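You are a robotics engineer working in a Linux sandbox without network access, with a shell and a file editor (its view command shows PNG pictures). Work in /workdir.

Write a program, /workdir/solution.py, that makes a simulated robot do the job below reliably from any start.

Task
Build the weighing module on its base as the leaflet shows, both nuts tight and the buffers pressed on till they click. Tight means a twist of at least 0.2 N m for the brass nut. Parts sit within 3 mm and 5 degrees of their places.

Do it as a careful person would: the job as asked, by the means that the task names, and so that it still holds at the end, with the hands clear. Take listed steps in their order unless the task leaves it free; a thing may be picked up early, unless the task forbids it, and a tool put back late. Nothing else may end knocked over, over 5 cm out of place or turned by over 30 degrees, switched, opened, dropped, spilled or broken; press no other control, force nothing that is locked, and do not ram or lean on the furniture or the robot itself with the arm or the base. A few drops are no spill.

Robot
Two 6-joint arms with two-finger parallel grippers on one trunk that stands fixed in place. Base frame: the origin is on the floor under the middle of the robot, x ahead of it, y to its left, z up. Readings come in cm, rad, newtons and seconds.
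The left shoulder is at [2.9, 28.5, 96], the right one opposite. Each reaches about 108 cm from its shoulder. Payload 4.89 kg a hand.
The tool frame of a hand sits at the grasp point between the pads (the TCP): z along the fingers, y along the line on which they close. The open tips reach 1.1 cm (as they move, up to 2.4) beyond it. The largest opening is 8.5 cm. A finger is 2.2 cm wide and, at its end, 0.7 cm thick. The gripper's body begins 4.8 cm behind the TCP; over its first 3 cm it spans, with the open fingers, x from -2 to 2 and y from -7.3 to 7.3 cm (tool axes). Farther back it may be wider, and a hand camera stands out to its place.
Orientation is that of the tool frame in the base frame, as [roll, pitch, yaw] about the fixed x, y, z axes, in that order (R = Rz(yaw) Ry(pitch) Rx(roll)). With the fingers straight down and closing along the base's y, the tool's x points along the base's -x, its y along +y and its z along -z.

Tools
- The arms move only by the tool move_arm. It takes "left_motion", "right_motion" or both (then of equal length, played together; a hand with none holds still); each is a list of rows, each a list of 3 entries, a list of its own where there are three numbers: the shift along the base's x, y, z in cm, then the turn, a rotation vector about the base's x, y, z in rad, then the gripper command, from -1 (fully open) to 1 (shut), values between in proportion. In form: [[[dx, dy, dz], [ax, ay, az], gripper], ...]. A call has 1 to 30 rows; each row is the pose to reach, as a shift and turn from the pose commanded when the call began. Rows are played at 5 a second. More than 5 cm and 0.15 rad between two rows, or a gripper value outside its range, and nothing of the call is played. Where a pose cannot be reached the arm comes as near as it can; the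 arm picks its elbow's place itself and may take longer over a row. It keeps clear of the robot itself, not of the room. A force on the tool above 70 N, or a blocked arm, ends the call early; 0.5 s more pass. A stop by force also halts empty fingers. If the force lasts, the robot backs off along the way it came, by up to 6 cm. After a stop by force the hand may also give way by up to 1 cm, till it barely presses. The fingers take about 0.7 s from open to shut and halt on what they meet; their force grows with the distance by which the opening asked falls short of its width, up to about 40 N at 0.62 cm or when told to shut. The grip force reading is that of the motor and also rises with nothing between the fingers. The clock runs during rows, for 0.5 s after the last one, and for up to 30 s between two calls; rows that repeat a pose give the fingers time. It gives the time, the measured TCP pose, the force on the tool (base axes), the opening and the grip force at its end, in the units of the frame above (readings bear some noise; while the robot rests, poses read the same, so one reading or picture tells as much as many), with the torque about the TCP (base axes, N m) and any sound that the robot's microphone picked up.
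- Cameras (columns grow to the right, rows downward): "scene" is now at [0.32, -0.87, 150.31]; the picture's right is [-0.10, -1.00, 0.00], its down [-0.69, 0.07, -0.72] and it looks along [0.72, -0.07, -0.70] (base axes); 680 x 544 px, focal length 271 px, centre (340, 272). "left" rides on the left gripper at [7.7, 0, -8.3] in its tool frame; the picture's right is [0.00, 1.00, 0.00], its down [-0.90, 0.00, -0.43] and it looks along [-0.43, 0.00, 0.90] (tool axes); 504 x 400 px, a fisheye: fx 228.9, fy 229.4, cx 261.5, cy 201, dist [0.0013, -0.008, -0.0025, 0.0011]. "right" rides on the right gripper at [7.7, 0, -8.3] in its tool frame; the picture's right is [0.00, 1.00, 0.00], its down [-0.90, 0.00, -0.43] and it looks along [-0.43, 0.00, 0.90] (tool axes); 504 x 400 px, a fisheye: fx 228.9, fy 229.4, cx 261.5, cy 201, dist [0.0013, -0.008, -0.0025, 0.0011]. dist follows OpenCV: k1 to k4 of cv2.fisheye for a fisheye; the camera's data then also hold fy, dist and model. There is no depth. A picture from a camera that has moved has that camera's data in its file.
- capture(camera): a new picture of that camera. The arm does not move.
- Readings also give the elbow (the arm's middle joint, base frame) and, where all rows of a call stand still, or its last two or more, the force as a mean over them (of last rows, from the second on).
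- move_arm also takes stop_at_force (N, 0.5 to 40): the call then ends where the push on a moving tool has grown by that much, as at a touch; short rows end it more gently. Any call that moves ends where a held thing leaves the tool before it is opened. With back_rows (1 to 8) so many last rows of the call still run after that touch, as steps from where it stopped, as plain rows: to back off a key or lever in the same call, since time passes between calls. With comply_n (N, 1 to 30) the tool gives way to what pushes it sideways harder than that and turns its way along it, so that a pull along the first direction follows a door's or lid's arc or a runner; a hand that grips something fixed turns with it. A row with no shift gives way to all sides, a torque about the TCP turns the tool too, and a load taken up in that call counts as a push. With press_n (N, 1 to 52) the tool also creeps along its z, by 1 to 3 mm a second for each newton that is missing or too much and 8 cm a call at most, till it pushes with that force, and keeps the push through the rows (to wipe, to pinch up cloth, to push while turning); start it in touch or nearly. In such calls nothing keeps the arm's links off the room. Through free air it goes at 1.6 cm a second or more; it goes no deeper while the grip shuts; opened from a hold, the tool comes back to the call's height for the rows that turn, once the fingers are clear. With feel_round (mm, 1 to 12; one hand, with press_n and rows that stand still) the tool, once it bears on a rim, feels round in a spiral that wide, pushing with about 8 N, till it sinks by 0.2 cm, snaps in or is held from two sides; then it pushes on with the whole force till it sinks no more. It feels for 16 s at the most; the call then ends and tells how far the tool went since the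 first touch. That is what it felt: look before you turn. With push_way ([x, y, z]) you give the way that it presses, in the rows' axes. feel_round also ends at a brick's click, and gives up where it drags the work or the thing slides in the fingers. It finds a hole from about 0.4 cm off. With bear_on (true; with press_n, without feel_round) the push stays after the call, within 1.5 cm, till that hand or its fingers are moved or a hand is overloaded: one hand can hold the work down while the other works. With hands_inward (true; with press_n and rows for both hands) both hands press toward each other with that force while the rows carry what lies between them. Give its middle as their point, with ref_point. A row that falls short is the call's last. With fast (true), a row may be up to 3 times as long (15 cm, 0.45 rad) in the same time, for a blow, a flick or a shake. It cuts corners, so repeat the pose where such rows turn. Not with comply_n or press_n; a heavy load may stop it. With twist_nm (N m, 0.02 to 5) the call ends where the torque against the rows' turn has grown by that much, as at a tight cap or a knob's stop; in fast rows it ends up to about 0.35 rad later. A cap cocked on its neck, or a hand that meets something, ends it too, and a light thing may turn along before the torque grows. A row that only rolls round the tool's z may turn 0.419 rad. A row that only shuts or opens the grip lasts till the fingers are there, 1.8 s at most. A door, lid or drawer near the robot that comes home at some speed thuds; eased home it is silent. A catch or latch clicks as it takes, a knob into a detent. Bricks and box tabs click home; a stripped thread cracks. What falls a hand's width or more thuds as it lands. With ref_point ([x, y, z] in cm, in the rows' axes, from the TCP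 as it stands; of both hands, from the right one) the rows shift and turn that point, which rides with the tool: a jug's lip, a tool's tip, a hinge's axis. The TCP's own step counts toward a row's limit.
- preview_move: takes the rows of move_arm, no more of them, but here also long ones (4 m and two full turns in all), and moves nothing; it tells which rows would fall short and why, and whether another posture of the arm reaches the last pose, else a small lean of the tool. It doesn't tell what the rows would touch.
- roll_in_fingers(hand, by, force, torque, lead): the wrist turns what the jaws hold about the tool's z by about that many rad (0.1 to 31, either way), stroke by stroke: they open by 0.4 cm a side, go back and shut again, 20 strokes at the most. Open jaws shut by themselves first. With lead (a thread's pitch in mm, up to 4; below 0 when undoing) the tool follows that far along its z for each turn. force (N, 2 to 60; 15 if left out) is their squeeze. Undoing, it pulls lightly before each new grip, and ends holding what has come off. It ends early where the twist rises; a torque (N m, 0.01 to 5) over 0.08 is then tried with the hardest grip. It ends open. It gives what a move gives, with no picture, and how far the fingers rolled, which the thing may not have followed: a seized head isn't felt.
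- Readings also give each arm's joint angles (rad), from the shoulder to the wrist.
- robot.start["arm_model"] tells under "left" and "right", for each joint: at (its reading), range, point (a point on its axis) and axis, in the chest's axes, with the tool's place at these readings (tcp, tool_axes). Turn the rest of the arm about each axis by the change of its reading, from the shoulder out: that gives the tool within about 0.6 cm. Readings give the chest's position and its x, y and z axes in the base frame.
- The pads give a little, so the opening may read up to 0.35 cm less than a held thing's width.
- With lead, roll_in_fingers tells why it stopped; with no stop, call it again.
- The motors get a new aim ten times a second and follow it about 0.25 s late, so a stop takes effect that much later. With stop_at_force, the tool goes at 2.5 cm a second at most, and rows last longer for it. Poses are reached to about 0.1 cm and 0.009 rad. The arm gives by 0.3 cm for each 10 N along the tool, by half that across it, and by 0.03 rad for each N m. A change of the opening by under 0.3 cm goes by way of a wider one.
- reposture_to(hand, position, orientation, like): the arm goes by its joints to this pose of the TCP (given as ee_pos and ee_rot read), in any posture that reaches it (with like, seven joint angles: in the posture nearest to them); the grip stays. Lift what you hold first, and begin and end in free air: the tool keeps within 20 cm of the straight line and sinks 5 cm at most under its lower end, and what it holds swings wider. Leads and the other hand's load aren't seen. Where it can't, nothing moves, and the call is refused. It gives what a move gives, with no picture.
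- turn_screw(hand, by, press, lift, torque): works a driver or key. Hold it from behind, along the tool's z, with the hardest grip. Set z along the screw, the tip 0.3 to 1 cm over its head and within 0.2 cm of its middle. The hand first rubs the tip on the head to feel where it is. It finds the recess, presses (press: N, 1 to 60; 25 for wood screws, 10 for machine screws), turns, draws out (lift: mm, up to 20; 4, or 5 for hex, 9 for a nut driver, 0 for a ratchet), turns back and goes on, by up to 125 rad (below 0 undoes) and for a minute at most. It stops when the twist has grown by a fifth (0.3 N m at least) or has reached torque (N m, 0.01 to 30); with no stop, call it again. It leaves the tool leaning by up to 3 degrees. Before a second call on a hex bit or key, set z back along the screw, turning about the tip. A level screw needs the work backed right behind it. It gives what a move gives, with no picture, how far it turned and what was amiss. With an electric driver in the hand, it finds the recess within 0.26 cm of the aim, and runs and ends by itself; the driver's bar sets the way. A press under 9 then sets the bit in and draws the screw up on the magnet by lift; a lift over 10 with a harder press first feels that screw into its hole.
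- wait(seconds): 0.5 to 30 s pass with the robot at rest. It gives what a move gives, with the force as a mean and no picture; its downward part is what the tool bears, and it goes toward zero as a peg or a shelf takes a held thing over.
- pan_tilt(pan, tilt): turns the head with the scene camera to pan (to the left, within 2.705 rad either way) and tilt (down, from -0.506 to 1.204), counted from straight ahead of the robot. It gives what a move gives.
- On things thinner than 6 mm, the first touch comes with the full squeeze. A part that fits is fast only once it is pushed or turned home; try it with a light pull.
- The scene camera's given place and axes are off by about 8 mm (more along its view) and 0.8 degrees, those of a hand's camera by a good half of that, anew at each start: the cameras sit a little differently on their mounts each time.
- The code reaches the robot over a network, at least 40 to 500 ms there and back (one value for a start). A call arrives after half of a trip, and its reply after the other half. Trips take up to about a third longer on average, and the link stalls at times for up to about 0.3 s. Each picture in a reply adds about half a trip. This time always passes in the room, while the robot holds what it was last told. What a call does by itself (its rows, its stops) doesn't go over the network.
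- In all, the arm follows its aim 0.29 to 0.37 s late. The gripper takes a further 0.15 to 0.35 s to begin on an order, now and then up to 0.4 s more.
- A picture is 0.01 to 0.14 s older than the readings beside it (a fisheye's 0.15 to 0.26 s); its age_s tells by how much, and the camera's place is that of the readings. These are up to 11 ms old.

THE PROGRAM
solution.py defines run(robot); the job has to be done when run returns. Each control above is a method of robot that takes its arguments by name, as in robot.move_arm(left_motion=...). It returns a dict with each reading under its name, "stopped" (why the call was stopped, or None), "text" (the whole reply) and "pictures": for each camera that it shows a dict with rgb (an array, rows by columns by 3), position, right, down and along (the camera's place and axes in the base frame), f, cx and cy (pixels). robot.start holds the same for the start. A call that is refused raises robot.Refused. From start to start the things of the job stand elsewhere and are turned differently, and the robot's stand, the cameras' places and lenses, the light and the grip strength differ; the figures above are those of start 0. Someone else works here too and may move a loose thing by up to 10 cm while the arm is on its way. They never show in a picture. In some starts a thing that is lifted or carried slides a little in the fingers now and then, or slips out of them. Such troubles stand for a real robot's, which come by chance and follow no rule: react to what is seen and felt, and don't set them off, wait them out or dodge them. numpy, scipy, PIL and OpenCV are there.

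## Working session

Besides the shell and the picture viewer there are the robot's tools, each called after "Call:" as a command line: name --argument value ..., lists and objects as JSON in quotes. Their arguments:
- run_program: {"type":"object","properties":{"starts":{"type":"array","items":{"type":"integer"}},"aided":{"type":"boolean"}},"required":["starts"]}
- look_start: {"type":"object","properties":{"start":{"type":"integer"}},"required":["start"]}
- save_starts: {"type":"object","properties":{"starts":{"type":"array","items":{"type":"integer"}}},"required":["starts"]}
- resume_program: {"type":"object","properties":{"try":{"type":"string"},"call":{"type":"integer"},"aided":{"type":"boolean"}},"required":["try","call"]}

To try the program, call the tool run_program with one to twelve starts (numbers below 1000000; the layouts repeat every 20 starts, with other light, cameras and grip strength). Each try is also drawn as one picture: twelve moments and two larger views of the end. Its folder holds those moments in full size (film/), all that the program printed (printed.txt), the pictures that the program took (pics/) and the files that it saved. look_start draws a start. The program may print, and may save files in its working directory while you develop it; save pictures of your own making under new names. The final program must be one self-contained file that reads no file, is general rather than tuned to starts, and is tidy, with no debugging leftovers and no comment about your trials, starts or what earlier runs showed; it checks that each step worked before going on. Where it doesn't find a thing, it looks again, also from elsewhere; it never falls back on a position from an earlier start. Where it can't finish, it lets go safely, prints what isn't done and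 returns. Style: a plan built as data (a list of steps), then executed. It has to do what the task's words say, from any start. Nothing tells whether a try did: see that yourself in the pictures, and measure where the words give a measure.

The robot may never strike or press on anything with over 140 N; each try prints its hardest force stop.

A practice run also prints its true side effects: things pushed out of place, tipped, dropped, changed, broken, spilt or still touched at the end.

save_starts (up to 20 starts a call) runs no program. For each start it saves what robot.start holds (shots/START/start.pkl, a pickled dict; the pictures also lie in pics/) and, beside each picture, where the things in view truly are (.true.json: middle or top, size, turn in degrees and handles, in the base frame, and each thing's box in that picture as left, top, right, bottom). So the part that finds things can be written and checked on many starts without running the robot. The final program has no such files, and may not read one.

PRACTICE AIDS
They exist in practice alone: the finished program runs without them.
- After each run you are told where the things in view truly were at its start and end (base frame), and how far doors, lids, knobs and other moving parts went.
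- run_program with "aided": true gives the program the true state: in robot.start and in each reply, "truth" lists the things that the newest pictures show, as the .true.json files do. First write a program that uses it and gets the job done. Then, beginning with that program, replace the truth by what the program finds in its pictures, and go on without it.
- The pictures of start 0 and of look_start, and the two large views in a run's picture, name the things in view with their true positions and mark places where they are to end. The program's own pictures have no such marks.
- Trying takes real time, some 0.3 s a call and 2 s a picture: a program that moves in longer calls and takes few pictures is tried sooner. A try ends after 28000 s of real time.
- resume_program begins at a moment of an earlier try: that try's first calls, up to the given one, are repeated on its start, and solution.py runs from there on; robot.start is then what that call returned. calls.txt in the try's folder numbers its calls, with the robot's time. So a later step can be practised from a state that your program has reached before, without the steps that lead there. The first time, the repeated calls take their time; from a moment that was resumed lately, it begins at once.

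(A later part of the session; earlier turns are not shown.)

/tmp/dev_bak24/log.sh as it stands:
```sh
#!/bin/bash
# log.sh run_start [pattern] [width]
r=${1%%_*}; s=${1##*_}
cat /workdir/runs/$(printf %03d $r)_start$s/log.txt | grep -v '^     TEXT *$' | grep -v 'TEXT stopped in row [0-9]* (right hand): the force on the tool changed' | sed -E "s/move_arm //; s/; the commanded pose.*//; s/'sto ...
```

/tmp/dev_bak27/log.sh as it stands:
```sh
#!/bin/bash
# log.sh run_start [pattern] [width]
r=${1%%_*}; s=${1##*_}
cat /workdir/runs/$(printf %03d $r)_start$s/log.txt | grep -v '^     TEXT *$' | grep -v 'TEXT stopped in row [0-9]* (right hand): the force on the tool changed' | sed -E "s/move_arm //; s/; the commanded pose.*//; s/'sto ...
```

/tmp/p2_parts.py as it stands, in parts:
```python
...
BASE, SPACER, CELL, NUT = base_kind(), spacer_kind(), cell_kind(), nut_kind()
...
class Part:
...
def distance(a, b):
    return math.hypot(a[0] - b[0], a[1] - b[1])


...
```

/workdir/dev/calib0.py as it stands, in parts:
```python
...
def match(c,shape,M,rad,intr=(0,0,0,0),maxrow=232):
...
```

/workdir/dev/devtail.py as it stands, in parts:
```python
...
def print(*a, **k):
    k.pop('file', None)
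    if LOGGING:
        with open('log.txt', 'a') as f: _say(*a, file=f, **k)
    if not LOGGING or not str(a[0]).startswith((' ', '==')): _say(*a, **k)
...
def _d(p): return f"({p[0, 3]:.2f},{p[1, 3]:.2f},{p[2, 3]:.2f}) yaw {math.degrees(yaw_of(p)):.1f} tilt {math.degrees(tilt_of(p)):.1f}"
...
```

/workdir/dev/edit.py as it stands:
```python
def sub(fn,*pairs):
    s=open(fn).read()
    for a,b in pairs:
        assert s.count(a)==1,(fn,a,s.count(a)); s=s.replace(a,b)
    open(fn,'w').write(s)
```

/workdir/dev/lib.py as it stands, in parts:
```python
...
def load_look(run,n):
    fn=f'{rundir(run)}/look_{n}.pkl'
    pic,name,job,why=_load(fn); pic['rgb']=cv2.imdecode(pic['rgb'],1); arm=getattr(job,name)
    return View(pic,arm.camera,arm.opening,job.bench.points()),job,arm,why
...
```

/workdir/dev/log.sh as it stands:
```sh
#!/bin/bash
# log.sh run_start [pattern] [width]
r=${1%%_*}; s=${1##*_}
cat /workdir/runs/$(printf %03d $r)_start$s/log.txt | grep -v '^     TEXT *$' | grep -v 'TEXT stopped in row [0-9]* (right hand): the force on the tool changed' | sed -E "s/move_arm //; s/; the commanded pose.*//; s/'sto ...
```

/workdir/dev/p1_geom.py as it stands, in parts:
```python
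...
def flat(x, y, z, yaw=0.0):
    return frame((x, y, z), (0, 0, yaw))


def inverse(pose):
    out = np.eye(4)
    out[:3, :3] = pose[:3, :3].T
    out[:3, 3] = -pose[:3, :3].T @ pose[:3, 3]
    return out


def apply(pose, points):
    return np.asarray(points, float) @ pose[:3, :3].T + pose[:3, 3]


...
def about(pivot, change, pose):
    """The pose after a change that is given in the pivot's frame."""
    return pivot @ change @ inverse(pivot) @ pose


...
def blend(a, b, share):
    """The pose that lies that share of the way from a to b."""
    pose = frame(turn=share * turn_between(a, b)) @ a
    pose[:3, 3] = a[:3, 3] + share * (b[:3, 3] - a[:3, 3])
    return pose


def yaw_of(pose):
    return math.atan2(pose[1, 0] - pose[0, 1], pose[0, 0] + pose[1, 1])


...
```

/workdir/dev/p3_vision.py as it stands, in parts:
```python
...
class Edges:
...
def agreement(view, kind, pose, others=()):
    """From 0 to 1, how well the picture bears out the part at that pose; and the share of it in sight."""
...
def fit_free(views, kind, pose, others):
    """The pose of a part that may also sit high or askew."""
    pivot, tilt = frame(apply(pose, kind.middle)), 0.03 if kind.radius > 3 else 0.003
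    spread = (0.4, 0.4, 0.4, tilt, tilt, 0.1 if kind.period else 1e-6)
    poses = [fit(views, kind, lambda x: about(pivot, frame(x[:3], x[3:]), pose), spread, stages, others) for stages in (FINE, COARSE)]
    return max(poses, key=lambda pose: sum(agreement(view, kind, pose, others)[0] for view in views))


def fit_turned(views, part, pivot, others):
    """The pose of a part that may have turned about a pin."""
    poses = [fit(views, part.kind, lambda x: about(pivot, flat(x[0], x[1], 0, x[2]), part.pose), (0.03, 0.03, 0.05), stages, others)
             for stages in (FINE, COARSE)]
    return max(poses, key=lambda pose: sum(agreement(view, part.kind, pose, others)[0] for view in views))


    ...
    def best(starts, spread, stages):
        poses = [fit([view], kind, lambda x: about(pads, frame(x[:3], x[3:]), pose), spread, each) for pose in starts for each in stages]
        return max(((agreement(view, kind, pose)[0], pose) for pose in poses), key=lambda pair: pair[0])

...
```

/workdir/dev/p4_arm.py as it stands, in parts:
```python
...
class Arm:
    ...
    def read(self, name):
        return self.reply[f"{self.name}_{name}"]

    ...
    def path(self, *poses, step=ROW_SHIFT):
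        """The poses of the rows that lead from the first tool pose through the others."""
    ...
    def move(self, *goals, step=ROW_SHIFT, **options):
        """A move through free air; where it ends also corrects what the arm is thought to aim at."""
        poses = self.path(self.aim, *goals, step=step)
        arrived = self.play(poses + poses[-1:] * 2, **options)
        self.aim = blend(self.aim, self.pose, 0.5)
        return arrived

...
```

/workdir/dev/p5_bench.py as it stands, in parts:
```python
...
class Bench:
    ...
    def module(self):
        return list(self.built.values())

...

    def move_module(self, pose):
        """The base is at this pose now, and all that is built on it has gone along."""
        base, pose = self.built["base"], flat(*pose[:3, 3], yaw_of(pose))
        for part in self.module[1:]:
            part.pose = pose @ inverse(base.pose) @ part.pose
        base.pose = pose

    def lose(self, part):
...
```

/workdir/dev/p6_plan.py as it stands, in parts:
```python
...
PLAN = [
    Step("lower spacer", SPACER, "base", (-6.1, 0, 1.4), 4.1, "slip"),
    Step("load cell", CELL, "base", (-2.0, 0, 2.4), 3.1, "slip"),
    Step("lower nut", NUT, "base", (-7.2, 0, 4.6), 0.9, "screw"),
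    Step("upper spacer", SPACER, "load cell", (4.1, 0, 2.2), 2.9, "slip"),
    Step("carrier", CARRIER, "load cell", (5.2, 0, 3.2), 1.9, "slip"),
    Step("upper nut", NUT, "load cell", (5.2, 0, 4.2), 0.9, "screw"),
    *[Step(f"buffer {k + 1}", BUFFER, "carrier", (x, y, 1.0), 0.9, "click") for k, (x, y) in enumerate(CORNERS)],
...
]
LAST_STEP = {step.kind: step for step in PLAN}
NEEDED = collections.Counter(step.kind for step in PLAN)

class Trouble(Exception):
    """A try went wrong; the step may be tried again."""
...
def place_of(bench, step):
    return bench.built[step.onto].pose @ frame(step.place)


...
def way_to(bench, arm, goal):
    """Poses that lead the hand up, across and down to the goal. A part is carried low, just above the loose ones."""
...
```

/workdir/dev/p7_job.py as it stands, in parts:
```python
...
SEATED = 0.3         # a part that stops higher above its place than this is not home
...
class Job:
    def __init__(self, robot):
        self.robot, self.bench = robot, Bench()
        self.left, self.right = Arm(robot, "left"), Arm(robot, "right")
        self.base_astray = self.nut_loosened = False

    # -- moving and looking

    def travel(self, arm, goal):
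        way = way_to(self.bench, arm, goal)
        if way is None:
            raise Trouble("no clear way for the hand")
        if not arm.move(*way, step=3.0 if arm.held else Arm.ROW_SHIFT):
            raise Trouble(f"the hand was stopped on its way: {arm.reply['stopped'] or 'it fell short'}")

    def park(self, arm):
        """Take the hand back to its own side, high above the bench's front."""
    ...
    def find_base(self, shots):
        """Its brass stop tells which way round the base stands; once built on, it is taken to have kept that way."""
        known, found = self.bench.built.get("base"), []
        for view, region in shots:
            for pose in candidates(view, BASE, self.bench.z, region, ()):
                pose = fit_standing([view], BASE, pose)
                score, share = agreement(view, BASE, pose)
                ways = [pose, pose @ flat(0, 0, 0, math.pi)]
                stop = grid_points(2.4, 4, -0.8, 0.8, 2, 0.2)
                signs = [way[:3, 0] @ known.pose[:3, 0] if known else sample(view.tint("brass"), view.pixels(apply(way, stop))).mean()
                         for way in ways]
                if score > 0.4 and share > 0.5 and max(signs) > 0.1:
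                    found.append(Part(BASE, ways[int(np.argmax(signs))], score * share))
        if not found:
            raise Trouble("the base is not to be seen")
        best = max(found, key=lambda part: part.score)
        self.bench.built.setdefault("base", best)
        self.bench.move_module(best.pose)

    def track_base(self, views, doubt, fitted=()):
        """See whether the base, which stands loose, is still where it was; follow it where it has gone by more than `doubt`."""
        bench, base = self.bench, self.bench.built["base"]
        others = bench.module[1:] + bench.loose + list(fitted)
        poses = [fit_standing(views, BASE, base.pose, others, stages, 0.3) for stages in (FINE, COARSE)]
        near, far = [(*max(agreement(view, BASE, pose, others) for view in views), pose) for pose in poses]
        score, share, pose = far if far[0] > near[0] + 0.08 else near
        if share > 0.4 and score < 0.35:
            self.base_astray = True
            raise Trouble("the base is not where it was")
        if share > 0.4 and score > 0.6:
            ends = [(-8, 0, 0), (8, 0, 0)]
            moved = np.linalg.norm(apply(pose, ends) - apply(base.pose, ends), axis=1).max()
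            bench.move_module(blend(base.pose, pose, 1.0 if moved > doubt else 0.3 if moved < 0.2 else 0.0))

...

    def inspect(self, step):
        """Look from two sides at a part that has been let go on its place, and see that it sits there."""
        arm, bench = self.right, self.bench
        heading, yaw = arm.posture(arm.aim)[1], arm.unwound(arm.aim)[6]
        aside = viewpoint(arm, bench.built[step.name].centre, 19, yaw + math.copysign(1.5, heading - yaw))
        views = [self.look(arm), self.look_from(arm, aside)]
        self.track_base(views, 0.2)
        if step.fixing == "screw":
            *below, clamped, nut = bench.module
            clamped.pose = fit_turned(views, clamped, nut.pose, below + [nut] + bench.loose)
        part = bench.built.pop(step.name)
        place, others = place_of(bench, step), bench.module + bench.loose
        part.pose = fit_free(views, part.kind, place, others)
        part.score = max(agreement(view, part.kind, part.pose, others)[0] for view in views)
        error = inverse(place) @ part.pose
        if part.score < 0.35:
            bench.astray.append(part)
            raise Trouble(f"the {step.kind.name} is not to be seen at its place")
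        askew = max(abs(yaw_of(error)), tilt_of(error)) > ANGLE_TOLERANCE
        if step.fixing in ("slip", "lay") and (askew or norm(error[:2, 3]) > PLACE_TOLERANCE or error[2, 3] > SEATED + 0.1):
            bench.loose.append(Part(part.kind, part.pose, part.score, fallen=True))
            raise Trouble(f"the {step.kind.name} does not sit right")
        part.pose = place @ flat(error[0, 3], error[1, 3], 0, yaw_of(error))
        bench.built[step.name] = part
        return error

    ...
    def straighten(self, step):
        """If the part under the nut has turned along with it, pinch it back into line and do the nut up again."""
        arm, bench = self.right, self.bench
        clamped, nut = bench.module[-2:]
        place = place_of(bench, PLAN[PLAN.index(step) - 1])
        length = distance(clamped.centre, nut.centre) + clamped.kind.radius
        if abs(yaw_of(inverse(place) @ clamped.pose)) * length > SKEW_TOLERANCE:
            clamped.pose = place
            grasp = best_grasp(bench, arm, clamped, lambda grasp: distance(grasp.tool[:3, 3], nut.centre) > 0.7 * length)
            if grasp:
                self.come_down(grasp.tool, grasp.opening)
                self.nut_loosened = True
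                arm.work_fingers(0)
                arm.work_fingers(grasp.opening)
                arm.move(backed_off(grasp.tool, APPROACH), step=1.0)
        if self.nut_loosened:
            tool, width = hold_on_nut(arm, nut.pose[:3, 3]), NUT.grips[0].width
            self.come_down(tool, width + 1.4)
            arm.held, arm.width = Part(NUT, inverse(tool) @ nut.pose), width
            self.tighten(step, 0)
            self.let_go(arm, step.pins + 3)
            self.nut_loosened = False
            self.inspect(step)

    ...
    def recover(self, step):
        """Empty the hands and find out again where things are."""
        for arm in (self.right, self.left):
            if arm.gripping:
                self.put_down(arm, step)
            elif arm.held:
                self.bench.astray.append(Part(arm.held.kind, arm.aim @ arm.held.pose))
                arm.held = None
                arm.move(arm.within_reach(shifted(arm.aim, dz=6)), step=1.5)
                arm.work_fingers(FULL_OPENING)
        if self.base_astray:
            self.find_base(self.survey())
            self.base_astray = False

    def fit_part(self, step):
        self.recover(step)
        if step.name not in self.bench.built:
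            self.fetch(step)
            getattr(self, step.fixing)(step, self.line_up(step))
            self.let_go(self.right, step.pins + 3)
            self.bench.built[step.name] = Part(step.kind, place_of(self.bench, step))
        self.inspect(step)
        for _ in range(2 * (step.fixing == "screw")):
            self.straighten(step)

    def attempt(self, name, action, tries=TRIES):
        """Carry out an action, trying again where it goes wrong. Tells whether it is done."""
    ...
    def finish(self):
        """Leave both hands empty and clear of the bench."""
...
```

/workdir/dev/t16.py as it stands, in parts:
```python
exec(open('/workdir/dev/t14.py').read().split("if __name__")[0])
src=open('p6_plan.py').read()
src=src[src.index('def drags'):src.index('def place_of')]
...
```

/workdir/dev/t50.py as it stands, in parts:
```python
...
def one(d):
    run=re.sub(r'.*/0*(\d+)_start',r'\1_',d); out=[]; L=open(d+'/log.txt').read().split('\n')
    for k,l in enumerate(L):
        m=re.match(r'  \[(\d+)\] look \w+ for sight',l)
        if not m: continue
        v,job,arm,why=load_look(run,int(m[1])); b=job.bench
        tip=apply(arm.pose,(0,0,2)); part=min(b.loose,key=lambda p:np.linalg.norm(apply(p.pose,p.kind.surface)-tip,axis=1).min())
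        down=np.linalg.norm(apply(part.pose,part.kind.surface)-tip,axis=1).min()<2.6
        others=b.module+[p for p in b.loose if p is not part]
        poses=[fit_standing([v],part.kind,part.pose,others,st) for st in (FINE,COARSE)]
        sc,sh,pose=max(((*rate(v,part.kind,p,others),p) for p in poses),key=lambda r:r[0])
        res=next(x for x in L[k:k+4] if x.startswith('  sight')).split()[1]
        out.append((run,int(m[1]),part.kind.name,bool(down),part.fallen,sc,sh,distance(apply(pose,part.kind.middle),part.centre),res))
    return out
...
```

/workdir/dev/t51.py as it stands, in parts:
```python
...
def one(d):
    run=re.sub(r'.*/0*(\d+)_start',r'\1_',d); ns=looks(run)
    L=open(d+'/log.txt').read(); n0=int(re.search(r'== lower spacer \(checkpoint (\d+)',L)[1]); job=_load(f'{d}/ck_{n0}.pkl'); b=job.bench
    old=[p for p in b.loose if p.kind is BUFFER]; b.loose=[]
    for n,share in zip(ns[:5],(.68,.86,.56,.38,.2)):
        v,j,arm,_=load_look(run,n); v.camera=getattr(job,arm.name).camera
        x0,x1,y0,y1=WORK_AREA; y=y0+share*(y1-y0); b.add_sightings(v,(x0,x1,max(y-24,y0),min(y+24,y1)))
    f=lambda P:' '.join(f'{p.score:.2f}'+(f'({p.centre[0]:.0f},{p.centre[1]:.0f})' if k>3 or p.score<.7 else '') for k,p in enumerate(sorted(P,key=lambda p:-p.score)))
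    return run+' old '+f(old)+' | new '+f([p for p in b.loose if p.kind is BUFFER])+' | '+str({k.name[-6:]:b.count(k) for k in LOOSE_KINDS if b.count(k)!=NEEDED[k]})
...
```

View /workdir/v/z.png

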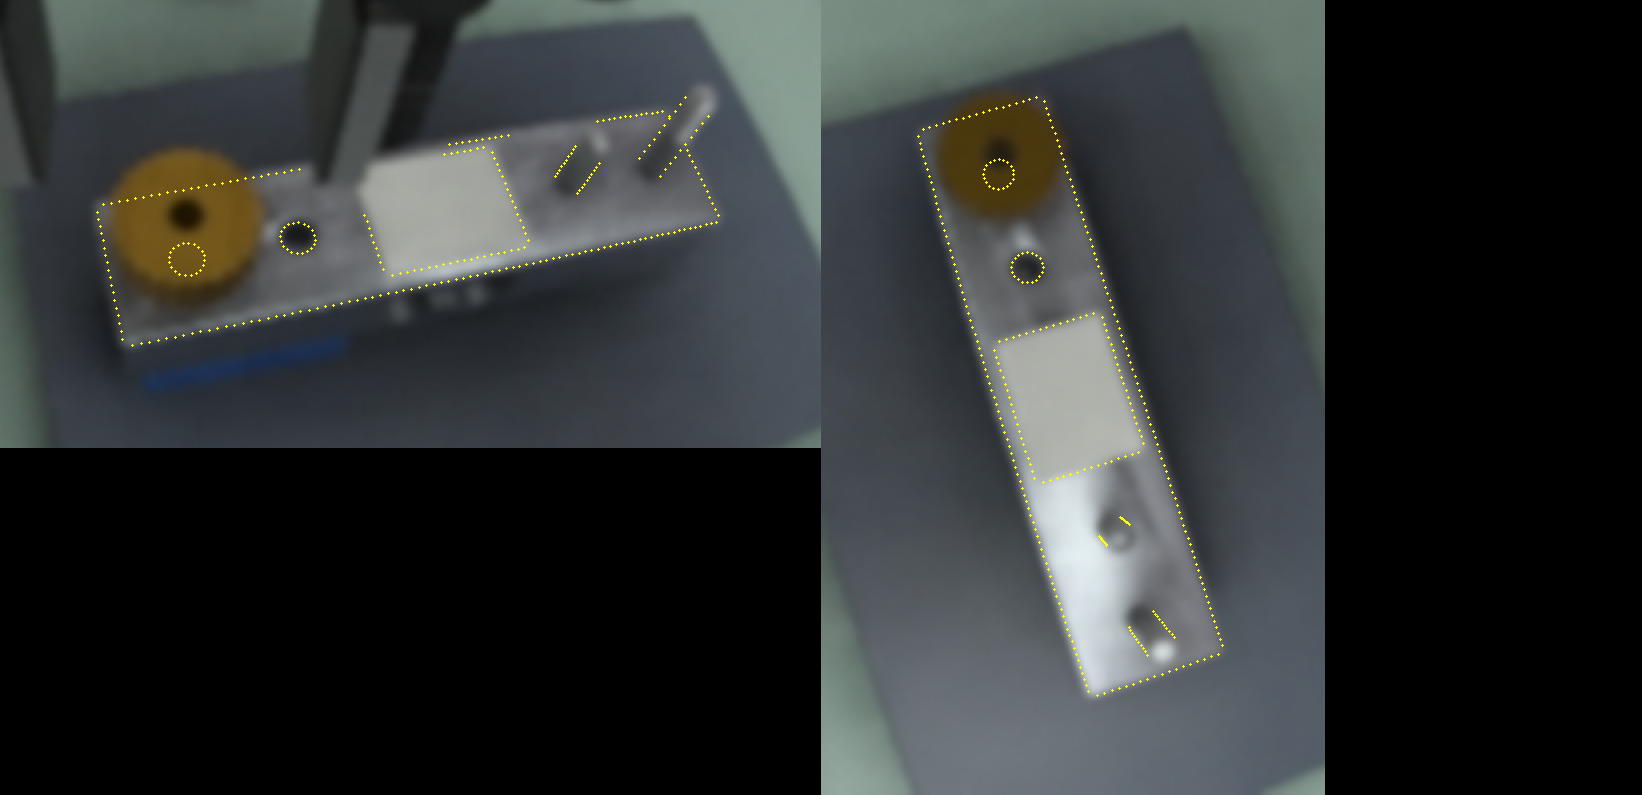

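```bash
cd /workdir/dev; cat > /tmp/a.py <<'E'
import glob,re,math
for d in sorted(glob.glob('/workdir/runs/026_*')+glob.glob('/workdir/runs/027_*')+glob.glob('/workdir/runs/019_*')):
    L=open(d+'/log.txt').read().split('\n'); step=''; out=[]
    for l in L:
        m=re.match(r'== (line_up )?(.*) \(check',l)
        if m: step=m.group(2)
        m=re.match(r'  \[(\d+)\] t=\S+ (\w+) (\w) n=(\d+) (\{.*?\})? ?p=.*F=\[(.*?)\] M=\[(.*?)\]',l)
        if m:
            F=[float(x) for x in m.group(6).split(',')]
            if math.hypot(*F[:2])>6 and 'nut' not in step: out.append(f"{step}@{m.group(1)}:{math.hypot(*F[:2]):.0f}{'f' if 'feel' in l else 'p' if 'press' in l else ''}")
    print(d[-11:],' '.join(out))
E
python /tmp/a.py; ./log.sh 27_59 '^  \[13[0-2]\]|TEXT' 700 | grep -A1 -E '^  \[13[0-2]\]'
```

```text
019_start15 
019_start16 
019_start17 
019_start18 
019_start19 
019_start20 
019_start21 
019_start22 
019_start23 
019_start24 
019_start26 
019_start27 
026_start50 
026_start51 
026_start53 buffer 1@290:6
026_start54 
026_start57 
026_start60 
026_start61 
026_start62 
026_start63 
026_start68 
026_start69 
026_start72 
027_start55 
027_start56 
027_start58 pan@443:15
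027_start59 upper spacer@131:12
027_start64 
027_start65 
027_start66 
027_start67 
027_start70 
027_start73 
027_start74 lower spacer@57:13
027_start92 
  [130] t=446.6 r n=2 {'press_n': 10, 'feel_round': 3} p=[84.81, -13.19, 80.85] r=[3.133, 0.007, 3.133] F=[0.72, 0.08, 5.93] M=[0.09, -0.16, -0.17] w=4.41 g=24.1  {'the right tool went since the first touch': [-0.23, -0.06, -0.03]}
     TEXT the right tool went since the first touch: [-0.23, -0.06, -0.03]
  [131] t=447.8 r n=3 {saf: 6} p=[84.81, -13.17, 80.85] r=[3.134, 0.009, 3.136] F=[11.83, -3.45, 7.83] M=[0.12, -0.15, -0.14] w=4.41 g=24.7  
  [132] t=449.2 r n=5 {saf: 3} p=[84.82, -13.16, 80.87] r=[3.133, 0.009, 3.136] F=[2.4, 0.8, 1.8] M=[0.06, -0.02, -0.03] w=4.41 g=24.7 row 4: FORCE
     TEXT the right tool went since the first touch: [-0.28, 0.07, -2.88] | row 2: SANK
```

```bash
cd /workdir/dev; cat > /tmp/a.py <<'E'
exec(open("lib.py").read())
run='27_59'
for ns in ((136,138),(175,177)):
    V=[load_look(run,n) for n in ns]; views=[v[0] for v in V]; job=V[-1][1]; b=job.bench
    views[0].camera=views[1].camera
    print('base',_d(b.built['base'].pose))
    job.track_base(views,0.2)
    print('base',_d(b.built['base'].pose))
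    clamped,nut=b.built['load cell'],b.built['lower nut']
    others=[p for p in b.module+b.loose if p is not clamped]
    p=fit_turned(views, clamped, nut.pose, others)
    print('after',_d(inverse(b.built['base'].pose)@p),[agreement(v,CELL,p,others) for v in views])
E
python /tmp/a.py; grep -n -B2 -A12 '^130\|^ *130' /workdir/runs/027_start59/calls.txt | cut -c1-400 | head -30
```

```text
base (85.13,-11.00,74.00) yaw -90.5 tilt 0.0
base (85.15,-11.00,74.00) yaw -90.5 tilt 0.0
after (-1.99,-0.19,2.40) yaw -2.1 tilt 0.0 [(0.6332817215509106, np.float64(0.7376237623762376)), (0.6638645548022811, np.float64(0.7623762376237624))]
base (85.17,-10.99,74.00) yaw -90.4 tilt 0.0
base (85.18,-11.00,74.00) yaw -90.4 tilt 0.0
after (-1.99,-0.19,2.40) yaw -2.1 tilt 0.0 [(0.635771482519314, np.float64(0.7574257425742574)), (0.6182879004233758, np.float64(0.7425742574257426))]
128-128 424.1 s move_arm
129-129 426.7 s move_arm
130:130 446.6 s move_arm
131-131 447.8 s move_arm
132-132 449.2 s move_arm
133-133 450.5 s move_arm
134-134 452.4 s move_arm
135-135 454.1 s move_arm
136-136 454.2 s capture
137-137 458.1 s move_arm
138-138 458.2 s capture
139-139 460.7 s move_arm
140-140 462.1 s move_arm
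141-141 462.2 s capture
142-142 463.6 s move_arm
```

```bash
cd /workdir/dev; cat e9.py build.py edit.py; ls ../runs/027_start58/ck_* | tr '\n' ' '; for r in 026 027; do for d in ../runs/${r}_*; do awk '/^== line_up/{s=$3" "$4} /lower gap/{printf "%s:%s ", s, $3} /feel_round/{printf "f "}' $d/log.txt | sed -E 's/buffer [1-4]:[-0-9.]+ (f )*//g; s/\(checkpoint//g; s/(lower|upper) nut:[-0-9.]+ (f )*//g'; echo; done; done
```

```text
def experiment(job):
    job.nut_loosened = False
    undone = [s for s in PLAN if s.name not in job.bench.built][:1]
    try:
        while undone and job.attempt(undone[0].name, lambda: job.fit_part(undone[0]), 2):
            undone.pop(0)
    finally:
        job.finish()
        print('Not done:', [s.name for s in undone])
import sys,glob,re
# build.py final | dev [exp.py] [checkpoint] [-q]
src=''.join(open(f).read() for f in sorted(glob.glob('/workdir/dev/p[0-9]_*.py')))
a=[x for x in sys.argv[1:] if x!='-q']
if a[0]=='dev':
    ck=a[2] if len(a)>2 else None
    src+=f"\nVERBOSE={'-q' not in sys.argv}\nRESUME={ck!r}\nCALL0={int(re.search(r'ck_(\d+)',ck).group(1)) if ck else 0}\n"+open('/workdir/dev/devtail.py').read()
    if len(a)>1 and a[1]!='-': src+=open(a[1]).read()
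compile(src,'solution.py','exec')
open('/workdir/solution.py','w').write(src)
print(len(src.splitlines()),'lines')
def sub(fn,*pairs):
    s=open(fn).read()
    for a,b in pairs:
        assert s.count(a)==1,(fn,a,s.count(a)); s=s.replace(a,b)
    open(fn,'w').write(s)
../runs/027_start58/ck_102.pkl ../runs/027_start58/ck_103.pkl ../runs/027_start58/ck_143.pkl ../runs/027_start58/ck_154.pkl ../runs/027_start58/ck_170.pkl ../runs/027_start58/ck_181.pkl ../runs/027_start58/ck_197.pkl ../runs/027_start58/ck_213.pkl ../runs/027_start58/ck_221.pkl ../runs/027_start58/ck_241.pkl ../runs/027_start58/ck_270.pkl ../runs/027_start58/ck_284.pkl ../runs/027_start58/ck_310.pkl ../runs/027_start58/ck_324.pkl ../runs/027_start58/ck_332.pkl ../runs/027_start58/ck_352.pkl ../runs/027_start58/ck_360.pkl ../runs/027_start58/ck_372.pkl ../runs/027_start58/ck_380.pkl ../runs/027_start58/ck_393.pkl ../runs/027_start58/ck_40.pkl ../runs/027_start58/ck_401.pkl ../runs/027_start58/ck_414.pkl ../runs/027_start58/ck_422.pkl ../runs/027_start58/ck_434.pkl ../runs/027_start58/ck_442.pkl ../runs/027_start58/ck_443.pkl ../runs/027_start58/ck_455.pkl ../runs/027_start58/ck_51.pkl ../runs/027_start58/ck_65.pkl ../runs/027_start58/ck_75.pkl ../runs/027_start58/ck_86.pkl lower spacer:4.08 f load cell:1.85 f upper spacer:0.05 carrier :0.13 pan :-0.06 
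lower spacer:2.81 f load cell:0.04 upper spacer:0.02 carrier :0.12 pan :0.04 
lower spacer:2.81 f load cell:1.90 f upper spacer:0.04 carrier :0.69 f 
lower spacer:2.82 f load cell:1.91 f upper spacer:0.03 carrier :1.85 f pan :0.27 
lower spacer:2.82 f load cell:1.84 f upper spacer:0.00 carrier :0.70 f pan :0.09 
lower spacer:2.83 f f load cell:3.20 f f upper spacer:0.04 carrier :0.10 pan :0.45 
lower spacer:3.94 f load cell:3.06 f upper spacer:0.04 carrier :1.91 f pan :0.06 
lower spacer:2.80 f load cell:1.86 f upper spacer:0.03 carrier :0.08 pan :-0.05 
lower spacer:2.82 f load cell:1.87 f upper spacer:2.93 f carrier :0.13 pan :-0.07 
lower spacer:0.03 load cell:1.80 f upper spacer:2.83 f carrier :0.07 pan :-0.01 
lower spacer:2.82 f load cell:1.88 f upper spacer:0.03 carrier :0.13 pan :-0.01 
lower spacer:2.78 f load cell:1.77 f upper spacer:2.91 f carrier :0.13 pan :-0.02 
lower spacer:4.15 f load cell:0.06 upper spacer:2.91 f carrier :0.67 f pan :0.00 
lower spacer:2.84 f load cell:0.11 upper spacer:0.03 carrier :0.72 f pan :-0.01 
lower spacer:0.16 load cell:1.80 f f f f load cell:1.79 f f f f load cell:1.86 f f f f load cell:1.79 f f upper spacer:0.05 carrier :0.10 
lower spacer:2.76 f load cell:1.85 f upper spacer:2.85 f upper spacer:2.88 f upper spacer:2.91 f upper spacer:2.87 f upper spacer:2.84 f upper spacer:2.88 f carrier :1.96 f pan :-0.13 
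lower spacer:-0.00 load cell:1.85 f upper spacer:2.82 f carrier :0.69 f pan :-0.03 
lower spacer:2.82 f f load cell:0.08 upper spacer:-0.00 carrier :0.12 pan :-0.07 
lower spacer:0.01 load cell:1.82 f upper spacer:1.61 f carrier :0.10 pan :0.46 
lower spacer:2.84 f load cell:1.83 f upper spacer:2.88 f carrier :0.73 f pan :0.02 
lower spacer:2.78 f load cell:1.92 f upper spacer:0.00 carrier :0.59 f pan :-0.07 
lower spacer:4.04 f f load cell:3.13 f f upper spacer:0.04 carrier :1.93 f pan :0.03 
lower spacer:2.82 f load cell:1.87 f upper spacer:0.07 carrier :0.11 pan :-0.03 
lower spacer:2.78 f load cell:1.88 f upper spacer:-0.03 carrier :0.69 f pan :-0.06 
```

```bash
cd /workdir/dev; ls ../runs/027_start59 | grep -v -E '^(ck|look)_'; cat > t52.py <<'E'
exec(open("lib.py").read())
import re
for d in sorted(glob.glob('/workdir/runs/026_*')+glob.glob('/workdir/runs/027_*')):
    run=d[-11:-8].lstrip('0')+'_'+d[-2:]
    L=open(d+'/log.txt').read(); out=[]
    for name in ('lower nut','upper spacer','carrier','upper nut'):
        k=L.find('inspect '+name)
        if k<0: continue
        ns=[int(x) for x in re.findall(r'\[(\d+)\] look',L[:k])][-2:]
        V=[load_look(run,n) for n in ns]; views=[v[0] for v in V]; job=V[-1][1]; b=job.bench
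        views[0].camera=views[1].camera
        job.track_base(views,0.2)
        part=b.built['load cell']; others=[p for p in b.module+b.loose if p is not part]
        p=fit_turned(views,part,b.built['lower nut'].pose,others)
        B=inverse(b.built['base'].pose)
        q=fit_free(views,b.built[name].kind,b.built[name].pose,[o for o in b.module+b.loose if o is not b.built[name]])
        out.append(f"{math.degrees(yaw_of(B@p)):5.1f} y{apply(B@p,(5.2,0,0))[1]:5.2f} s{max(agreement(v,CELL,p,others)[0] for v in views):.2f}"+(f" part y{(B@q)[1,3]:5.2f}" if name!='lower nut' else ''))
    print(run,' | '.join(out))
E
python t52.py
```

```text
calls.txt
film
film.png
log.txt
pics
printed.txt
solution.py
26_50  -0.1 y 0.08 s0.86 |  -0.5 y-0.01 s0.72 part y 0.00 |  -0.5 y-0.01 s0.83 part y 0.07 |  -0.5 y 0.00 s0.75 part y 0.02
26_51  -0.3 y-0.08 s0.78 |  -0.2 y-0.07 s0.82 part y-0.03 |  -0.7 y-0.15 s0.75 part y-0.14 |  -0.6 y-0.15 s0.78 part y-0.11
26_53   0.0 y-0.00 s0.86 |  -0.5 y-0.08 s0.81 part y 0.03 |  -0.6 y-0.13 s0.80 part y-0.10 |  -0.6 y-0.17 s0.75 part y-0.09
26_54  -0.3 y-0.04 s0.73 |  -0.2 y-0.02 s0.81 part y-0.08 |  -0.4 y-0.05 s0.85 part y-0.05 |  -0.2 y-0.01 s0.88 part y-0.02
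26_57   0.3 y 0.09 s0.80 |   0.2 y 0.01 s0.69 part y-0.02 |  -0.2 y-0.03 s0.79 part y 0.02 |   0.3 y 0.09 s0.89 part y 0.08
26_60  -0.3 y-0.06 s0.81 |  -0.5 y-0.08 s0.85 part y-0.12 |  -1.0 y-0.19 s0.79 part y-0.15 |  -0.3 y-0.06 s0.86 part y-0.08
26_61   0.2 y 0.01 s0.81 |  -0.1 y-0.05 s0.81 part y-0.10 |  -0.2 y-0.07 s0.84 part y-0.03 |   0.1 y-0.01 s0.87 part y-0.02
26_62   0.1 y 0.11 s0.80 |  -0.1 y 0.03 s0.71 part y-0.04 |  -0.2 y 0.01 s0.87 part y 0.08 |   0.1 y 0.10 s0.86 part y 0.08
26_63   0.1 y 0.07 s0.81 |   0.1 y 0.06 s0.86 part y 0.00 |   0.3 y 0.07 s0.85 part y 0.09 |   0.1 y 0.04 s0.82 part y 0.04
26_68  -0.1 y 0.02 s0.80 |  -0.1 y 0.02 s0.85 part y-0.04 |  -0.1 y 0.00 s0.86 part y 0.03 |  -0.3 y-0.04 s0.76 part y-0.02
26_69  -0.4 y-0.09 s0.76 |  -0.5 y-0.08 s0.79 part y-0.07 |  -1.0 y-0.19 s0.78 part y-0.11 |  -1.0 y-0.20 s0.74 part y-0.12
26_72   0.1 y-0.02 s0.80 |  -0.1 y-0.02 s0.77 part y 0.05 |  -0.1 y-0.02 s0.78 part y-0.06 |  -0.2 y 0.01 s0.78 part y 0.06
27_55   0.3 y 0.12 s0.77 |   0.0 y 0.08 s0.84 part y 0.15 |  -0.1 y 0.02 s0.80 part y 0.04 |   0.4 y 0.11 s0.82 part y 0.11
27_56   0.1 y 0.12 s0.86 |   0.0 y 0.09 s0.83 part y 0.04 |  -0.5 y-0.01 s0.78 part y 0.01 |   0.0 y 0.11 s0.89 part y 0.12
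27_58  -0.3 y 0.01 s0.78 |  -0.3 y 0.00 s0.81 part y 0.04 |  -0.5 y-0.04 s0.80 part y-0.03 |  -0.6 y-0.05 s0.79 part y 0.00
27_59  -0.1 y-0.03 s0.71 |  -2.2 y-0.40 s0.64 part y-0.32 |  -0.7 y-0.18 s0.76 part y-0.33 |  -1.9 y-0.35 s0.73 part y-0.36
27_64  -0.3 y-0.07 s0.77 |  -0.3 y-0.08 s0.76 part y-0.10 |   0.6 y 0.06 s0.78 part y-0.13 |  -0.3 y-0.08 s0.77 part y-0.06
27_65  -0.3 y-0.07 s0.84 |  -0.5 y-0.10 s0.77 part y-0.13 |  -0.2 y-0.06 s0.87 part y-0.04 |  -0.6 y-0.14 s0.77 part y-0.11
27_66   0.4 y 0.08 s0.83 |  -0.1 y-0.03 s0.74 part y 0.06 |  -0.1 y-0.04 s0.85 part y 0.04 |  -0.0 y-0.03 s0.76 part y 0.04
27_67  -0.6 y-0.06 s0.77 |  -0.7 y-0.10 s0.76 part y-0.06 |  -0.8 y-0.12 s0.84 part y-0.05 |  -0.7 y-0.10 s0.74 part y-0.07
27_70  -0.2 y 0.03 s0.72 |  -0.3 y 0.00 s0.74 part y-0.04 |  -0.7 y-0.09 s0.75 part y 0.00 |  -0.3 y-0.00 s0.78 part y 0.02
27_73  -0.2 y 0.06 s0.78 |  -0.6 y-0.03 s0.81 part y 0.06 |  -0.6 y-0.03 s0.80 part y 0.03 |  -0.9 y-0.07 s0.70 part y-0.05
27_74  -0.2 y 0.02 s0.75 |  -0.2 y 0.03 s0.88 part y 0.02 |   0.6 y 0.13 s0.82 part y 0.02 |  -0.5 y-0.03 s0.74 part y-0.03
27_92  -0.1 y-0.04 s0.82 |  -0.3 y-0.08 s0.74 part y-0.14 |  -0.4 y-0.11 s0.81 part y-0.13 |  -0.4 y-0.10 s0.86 part y-0.04
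```

```bash
cd /workdir/dev; grep -n "move_module\|nut_loosened" p*.py devtail.py e*.py t4.py | cut -c1-150; cat > /tmp/ed.py <<'E'
import sys; sys.path.insert(0,'/workdir/dev')
from edit import sub
sub('p5_bench.py',('''    def move_module(self, pose):
        """The base is at this pose now, and all that is built on it has gone along."""
        base, pose = self.built["base"], flat(*pose[:3, 3], yaw_of(pose))
        for part in self.module[1:]:
            part.pose = pose @ inverse(base.pose) @ part.pose
        base.pose = pose
''','''    def move_built(self, name, pose):
        """That part of the module is at this pose now, and all that is built on it has gone along."""
        part, pose = self.built[name], flat(*pose[:3, 3], yaw_of(pose))
        for step in PLAN:
            if step.onto == name and step.name in self.built:
                self.move_built(step.name, pose @ inverse(part.pose) @ self.built[step.name].pose)
        part.pose = pose
'''))
sub('p6_plan.py',('''LAST_STEP = {step.kind: step for step in PLAN}
''','''STEPS = {step.name: step for step in PLAN}
CLAMPED = {"lower nut": "load cell", "upper nut": "carrier"}    # what lies right under each nut, and may turn there
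LAST_STEP = {step.kind: step for step in PLAN}
'''))
sub('p7_job.py',
('''        self.base_astray = self.nut_loosened = False
''','''        self.base_astray = False
        self.loosened = set()    # nuts that have to be done up again
'''),
('''    def travel(self, arm, goal):
        way = way_to(self.bench, arm, goal)
        if way is None:
            raise Trouble("no clear way for the hand")
        if not arm.move(*way, step=3.0 if arm.held else Arm.ROW_SHIFT):
''','''    def travel(self, arm, goal):
        """A part so long that it could hang down from the fingers and ram the module is carried with a force stop."""
        way = way_to(self.bench, arm, goal)
        if way is None:
            raise Trouble("no clear way for the hand")
        guard = {"stop_at_force": 6} if arm.held and arm.held.kind.radius > 5 else {}
        if not arm.move(*way, step=3.0 if arm.held else Arm.ROW_SHIFT, **guard):
'''),
('self.bench.move_module(best.pose)','self.bench.move_built("base", best.pose)'),
('bench.move_module(blend(','bench.move_built("base", blend('),
('''        if step.fixing == "screw":
            *below, clamped, nut = bench.module
            clamped.pose = fit_turned(views, clamped, nut.pose, below + [nut] + bench.loose)
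        part = bench.built.pop(step.name)
        place, others = place_of(bench, step), bench.module + bench.loose
        part.pose = fit_free(views, part.kind, place, others)
        part.score = max(agreement(view, part.kind, part.pose, others)[0] for view in views)
        error = inverse(place) @ part.pose
        if part.score < 0.35:
            bench.astray.append(part)
            raise Trouble(f"the {step.kind.name} is not to be seen at its place")
''','''        if step.name in CLAMPED:
            clamped = bench.built[CLAMPED[step.name]]
            others = [part for part in bench.module + bench.loose if part is not clamped]
            bench.move_built(CLAMPED[step.name], fit_turned(views, clamped, bench.built[step.name].pose, others))
        part, others = bench.built.pop(step.name), bench.module + bench.loose
        part.pose = fit_free(views, part.kind, place_of(bench, step), others)
        part.score = max(agreement(view, part.kind, part.pose, others)[0] for view in views)
        if part.score < 0.35:
            bench.astray.append(part)
            raise Trouble(f"the {step.kind.name} is not to be seen at its place")
        if step.onto == "load cell":
            self.follow_cell(place_of(bench, step), part.pose)
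        place = place_of(bench, step)
        error = inverse(place) @ part.pose
'''),
('''    def inspect(self, step):''','''    def follow_cell(self, place, pose):
        """A part that is down on the load cell's pins, yet beside its place, shows that the cell has turned under its nut."""
        bench, (_, aside, above) = self.bench, (inverse(place) @ pose)[:3, 3]
        nut = bench.built["lower nut"].pose
        if 0.18 < abs(aside) < 0.55 and above < SEATED + 0.1:
            turn = flat(0, 0, 0, aside / distance(place[:3, 3], nut[:3, 3]))
            bench.move_built("load cell", about(nut, turn, bench.built["load cell"].pose))

    def inspect(self, step):'''),
('''        clamped, nut = bench.module[-2:]
        place = place_of(bench, PLAN[PLAN.index(step) - 1])
''','''        clamped, nut = bench.built[CLAMPED[step.name]], bench.built[step.name]
        place = place_of(bench, STEPS[CLAMPED[step.name]])
'''),
('''"""If the part under the nut has turned along with it, pinch it back into line and do the nut up again."""''',
 '''"""If the part under that step's nut has turned, pinch it back into line and do the nut up again."""'''),
('''            clamped.pose = place
            grasp =''','''            bench.move_built(CLAMPED[step.name], place)
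            grasp ='''),
('self.nut_loosened = True','self.loosened.add(step.name)'),
('if self.nut_loosened:','if step.name in self.loosened:'),
('self.nut_loosened = False\n            self.inspect','self.loosened.remove(step.name)\n            self.inspect'),
('''        for _ in range(2 * (step.fixing == "screw")):
            self.straighten(step)
''','''        for nut in CLAMPED if step.fixing in ("slip", "screw") else ():
            for _ in range(2 * (nut in self.bench.built)):
                self.straighten(STEPS[nut])
'''))
E
python /tmp/ed.py; grep -n "def about" -A6 p1_geom.py; grep -n "move_module" *.py | cut -c1-120
```

```text
p5_bench.py:41:    def move_module(self, pose):
p7_job.py:21:        self.base_astray = self.nut_loosened = False
p7_job.py:81:        self.bench.move_module(best.pose)
p7_job.py:96:            bench.move_module(blend(base.pose, pose, 1.0 if moved > doubt else 0.3 if moved < 0.2 else 0.0))
p7_job.py:565:                self.nut_loosened = True
p7_job.py:569:        if self.nut_loosened:
p7_job.py:575:            self.nut_loosened = False
e9.py:2:    job.nut_loosened = False
53:def about(pivot, change, pose):
54-    """The pose after a change that is given in the pivot's frame."""
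55-    return pivot @ change @ inverse(pivot) @ pose
56-
57-
58-def turn_between(a, b):
59-    return Rotation.from_matrix(b[:3, :3] @ a[:3, :3].T).as_rotvec()
t18.py:15:            b.move_module(true@flat(*d,0,0))
```

```bash
cd /workdir/dev; python - <<'E'
from edit import sub
sub('p7_job.py',('''        nut = bench.built["lower nut"].pose
''','''        nut = place_of(bench, STEPS["lower nut"])
'''))
E
sed -i 's/job.nut_loosened = False/job.loosened = set()/' e9.py
cat > e10.py <<'E'
def experiment(job):
    job.loosened = set(); step = STEPS['upper spacer']; arm = job.right
    arm.held = None; arm.aim = arm.pose; arm.grip = 1 - 2 * 5.6 / 8.5
    job.bench.built[step.name] = Part(step.kind, place_of(job.bench, step))
    undone = PLAN[3:6]
    try:
        while undone and job.attempt(undone[0].name, lambda: job.fit_part(undone[0]), 2):
            undone.pop(0)
    finally:
        job.finish()
        print('Not done:', [s.name for s in undone])
E
cp ../runs/027_start59/ck_123.pkl /workdir/ck_135.pkl; python build.py dev e10.py /workdir/ck_135.pkl
```

```text
2288 lines
```

Call:
resume_program --try "027_start59" --call 135

```text
start 59: the program ran to its end; ended at 951 s after 152 calls; force stops 0; side effects: none; picture: runs/028_start59/film.png
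truly, at the start (base frame, cm): spacer block middle [68.3, 2.8, 74.5], turned -104.0 degrees; load cell middle [72.8, 16.9, 76.5], turned -72.0 degrees; spacer block middle [70.1, -14.0, 74.5], turned 49.0 degrees; pan carrier middle [91.2, 12.2, 74.9], turned -6.0 degrees; weighing pan middle [92.9, -39.4, 75.0], turned -64.0 degrees; brass nut middle [97.0, -7.2, 74.8], turned 130.0 degrees; brass nut middle [76.6, -28.4, 74.8], turned -141.0 degrees; pan buffer middle [81.4, -29.0, 75.5], turned 14.0 degrees; pan buffer middle [65.0, -12.3, 75.5], turned -1.0 degrees; pan buffer middle [78.6, -42.1, 75.5], turned 106.0 degrees; pan buffer middle [72.4, -41.8, 75.5], turned 66.0 degrees; white plug middle [70.1, -65.0, 74.7], turned -90.0 degrees
truly, at the end (base frame, cm): spacer block middle [85.2, -4.8, 75.9], turned -91.0 degrees; load cell middle [85.1, -9.0, 78.9], turned -91.0 degrees; spacer block middle [85.1, -13.2, 79.1], turned 89.0 degrees; pan carrier middle [85.0, -14.2, 80.5], turned 89.0 degrees; weighing pan middle [92.9, -39.4, 75.0], turned -64.0 degrees; brass nut middle [85.0, -14.2, 81.4], turned 9.0 degrees; brass nut middle [85.2, -3.8, 79.4], turned -27.0 degrees; pan buffer middle [81.4, -29.0, 75.5], turned 14.0 degrees; pan buffer middle [65.0, -12.3, 75.5], turned -1.0 degrees; pan buffer middle [78.6, -42.1, 75.5], turned 106.0 degrees; pan buffer middle [72.4, -41.8, 75.5], turned 66.0 degrees; white plug middle [70.1, -65.0, 74.7], turned -90.0 degrees; yellow plug middle [66.2, -70.0, 74.7], turned -90.0 degrees; green plug middle [77.9, -65.0, 74.7], turned -90.0 degrees; red plug middle [74.0, -70.0, 74.7], turned -90.0 degrees
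Not done: []
calls 287 pictures 28 cpu 12 real 580
```

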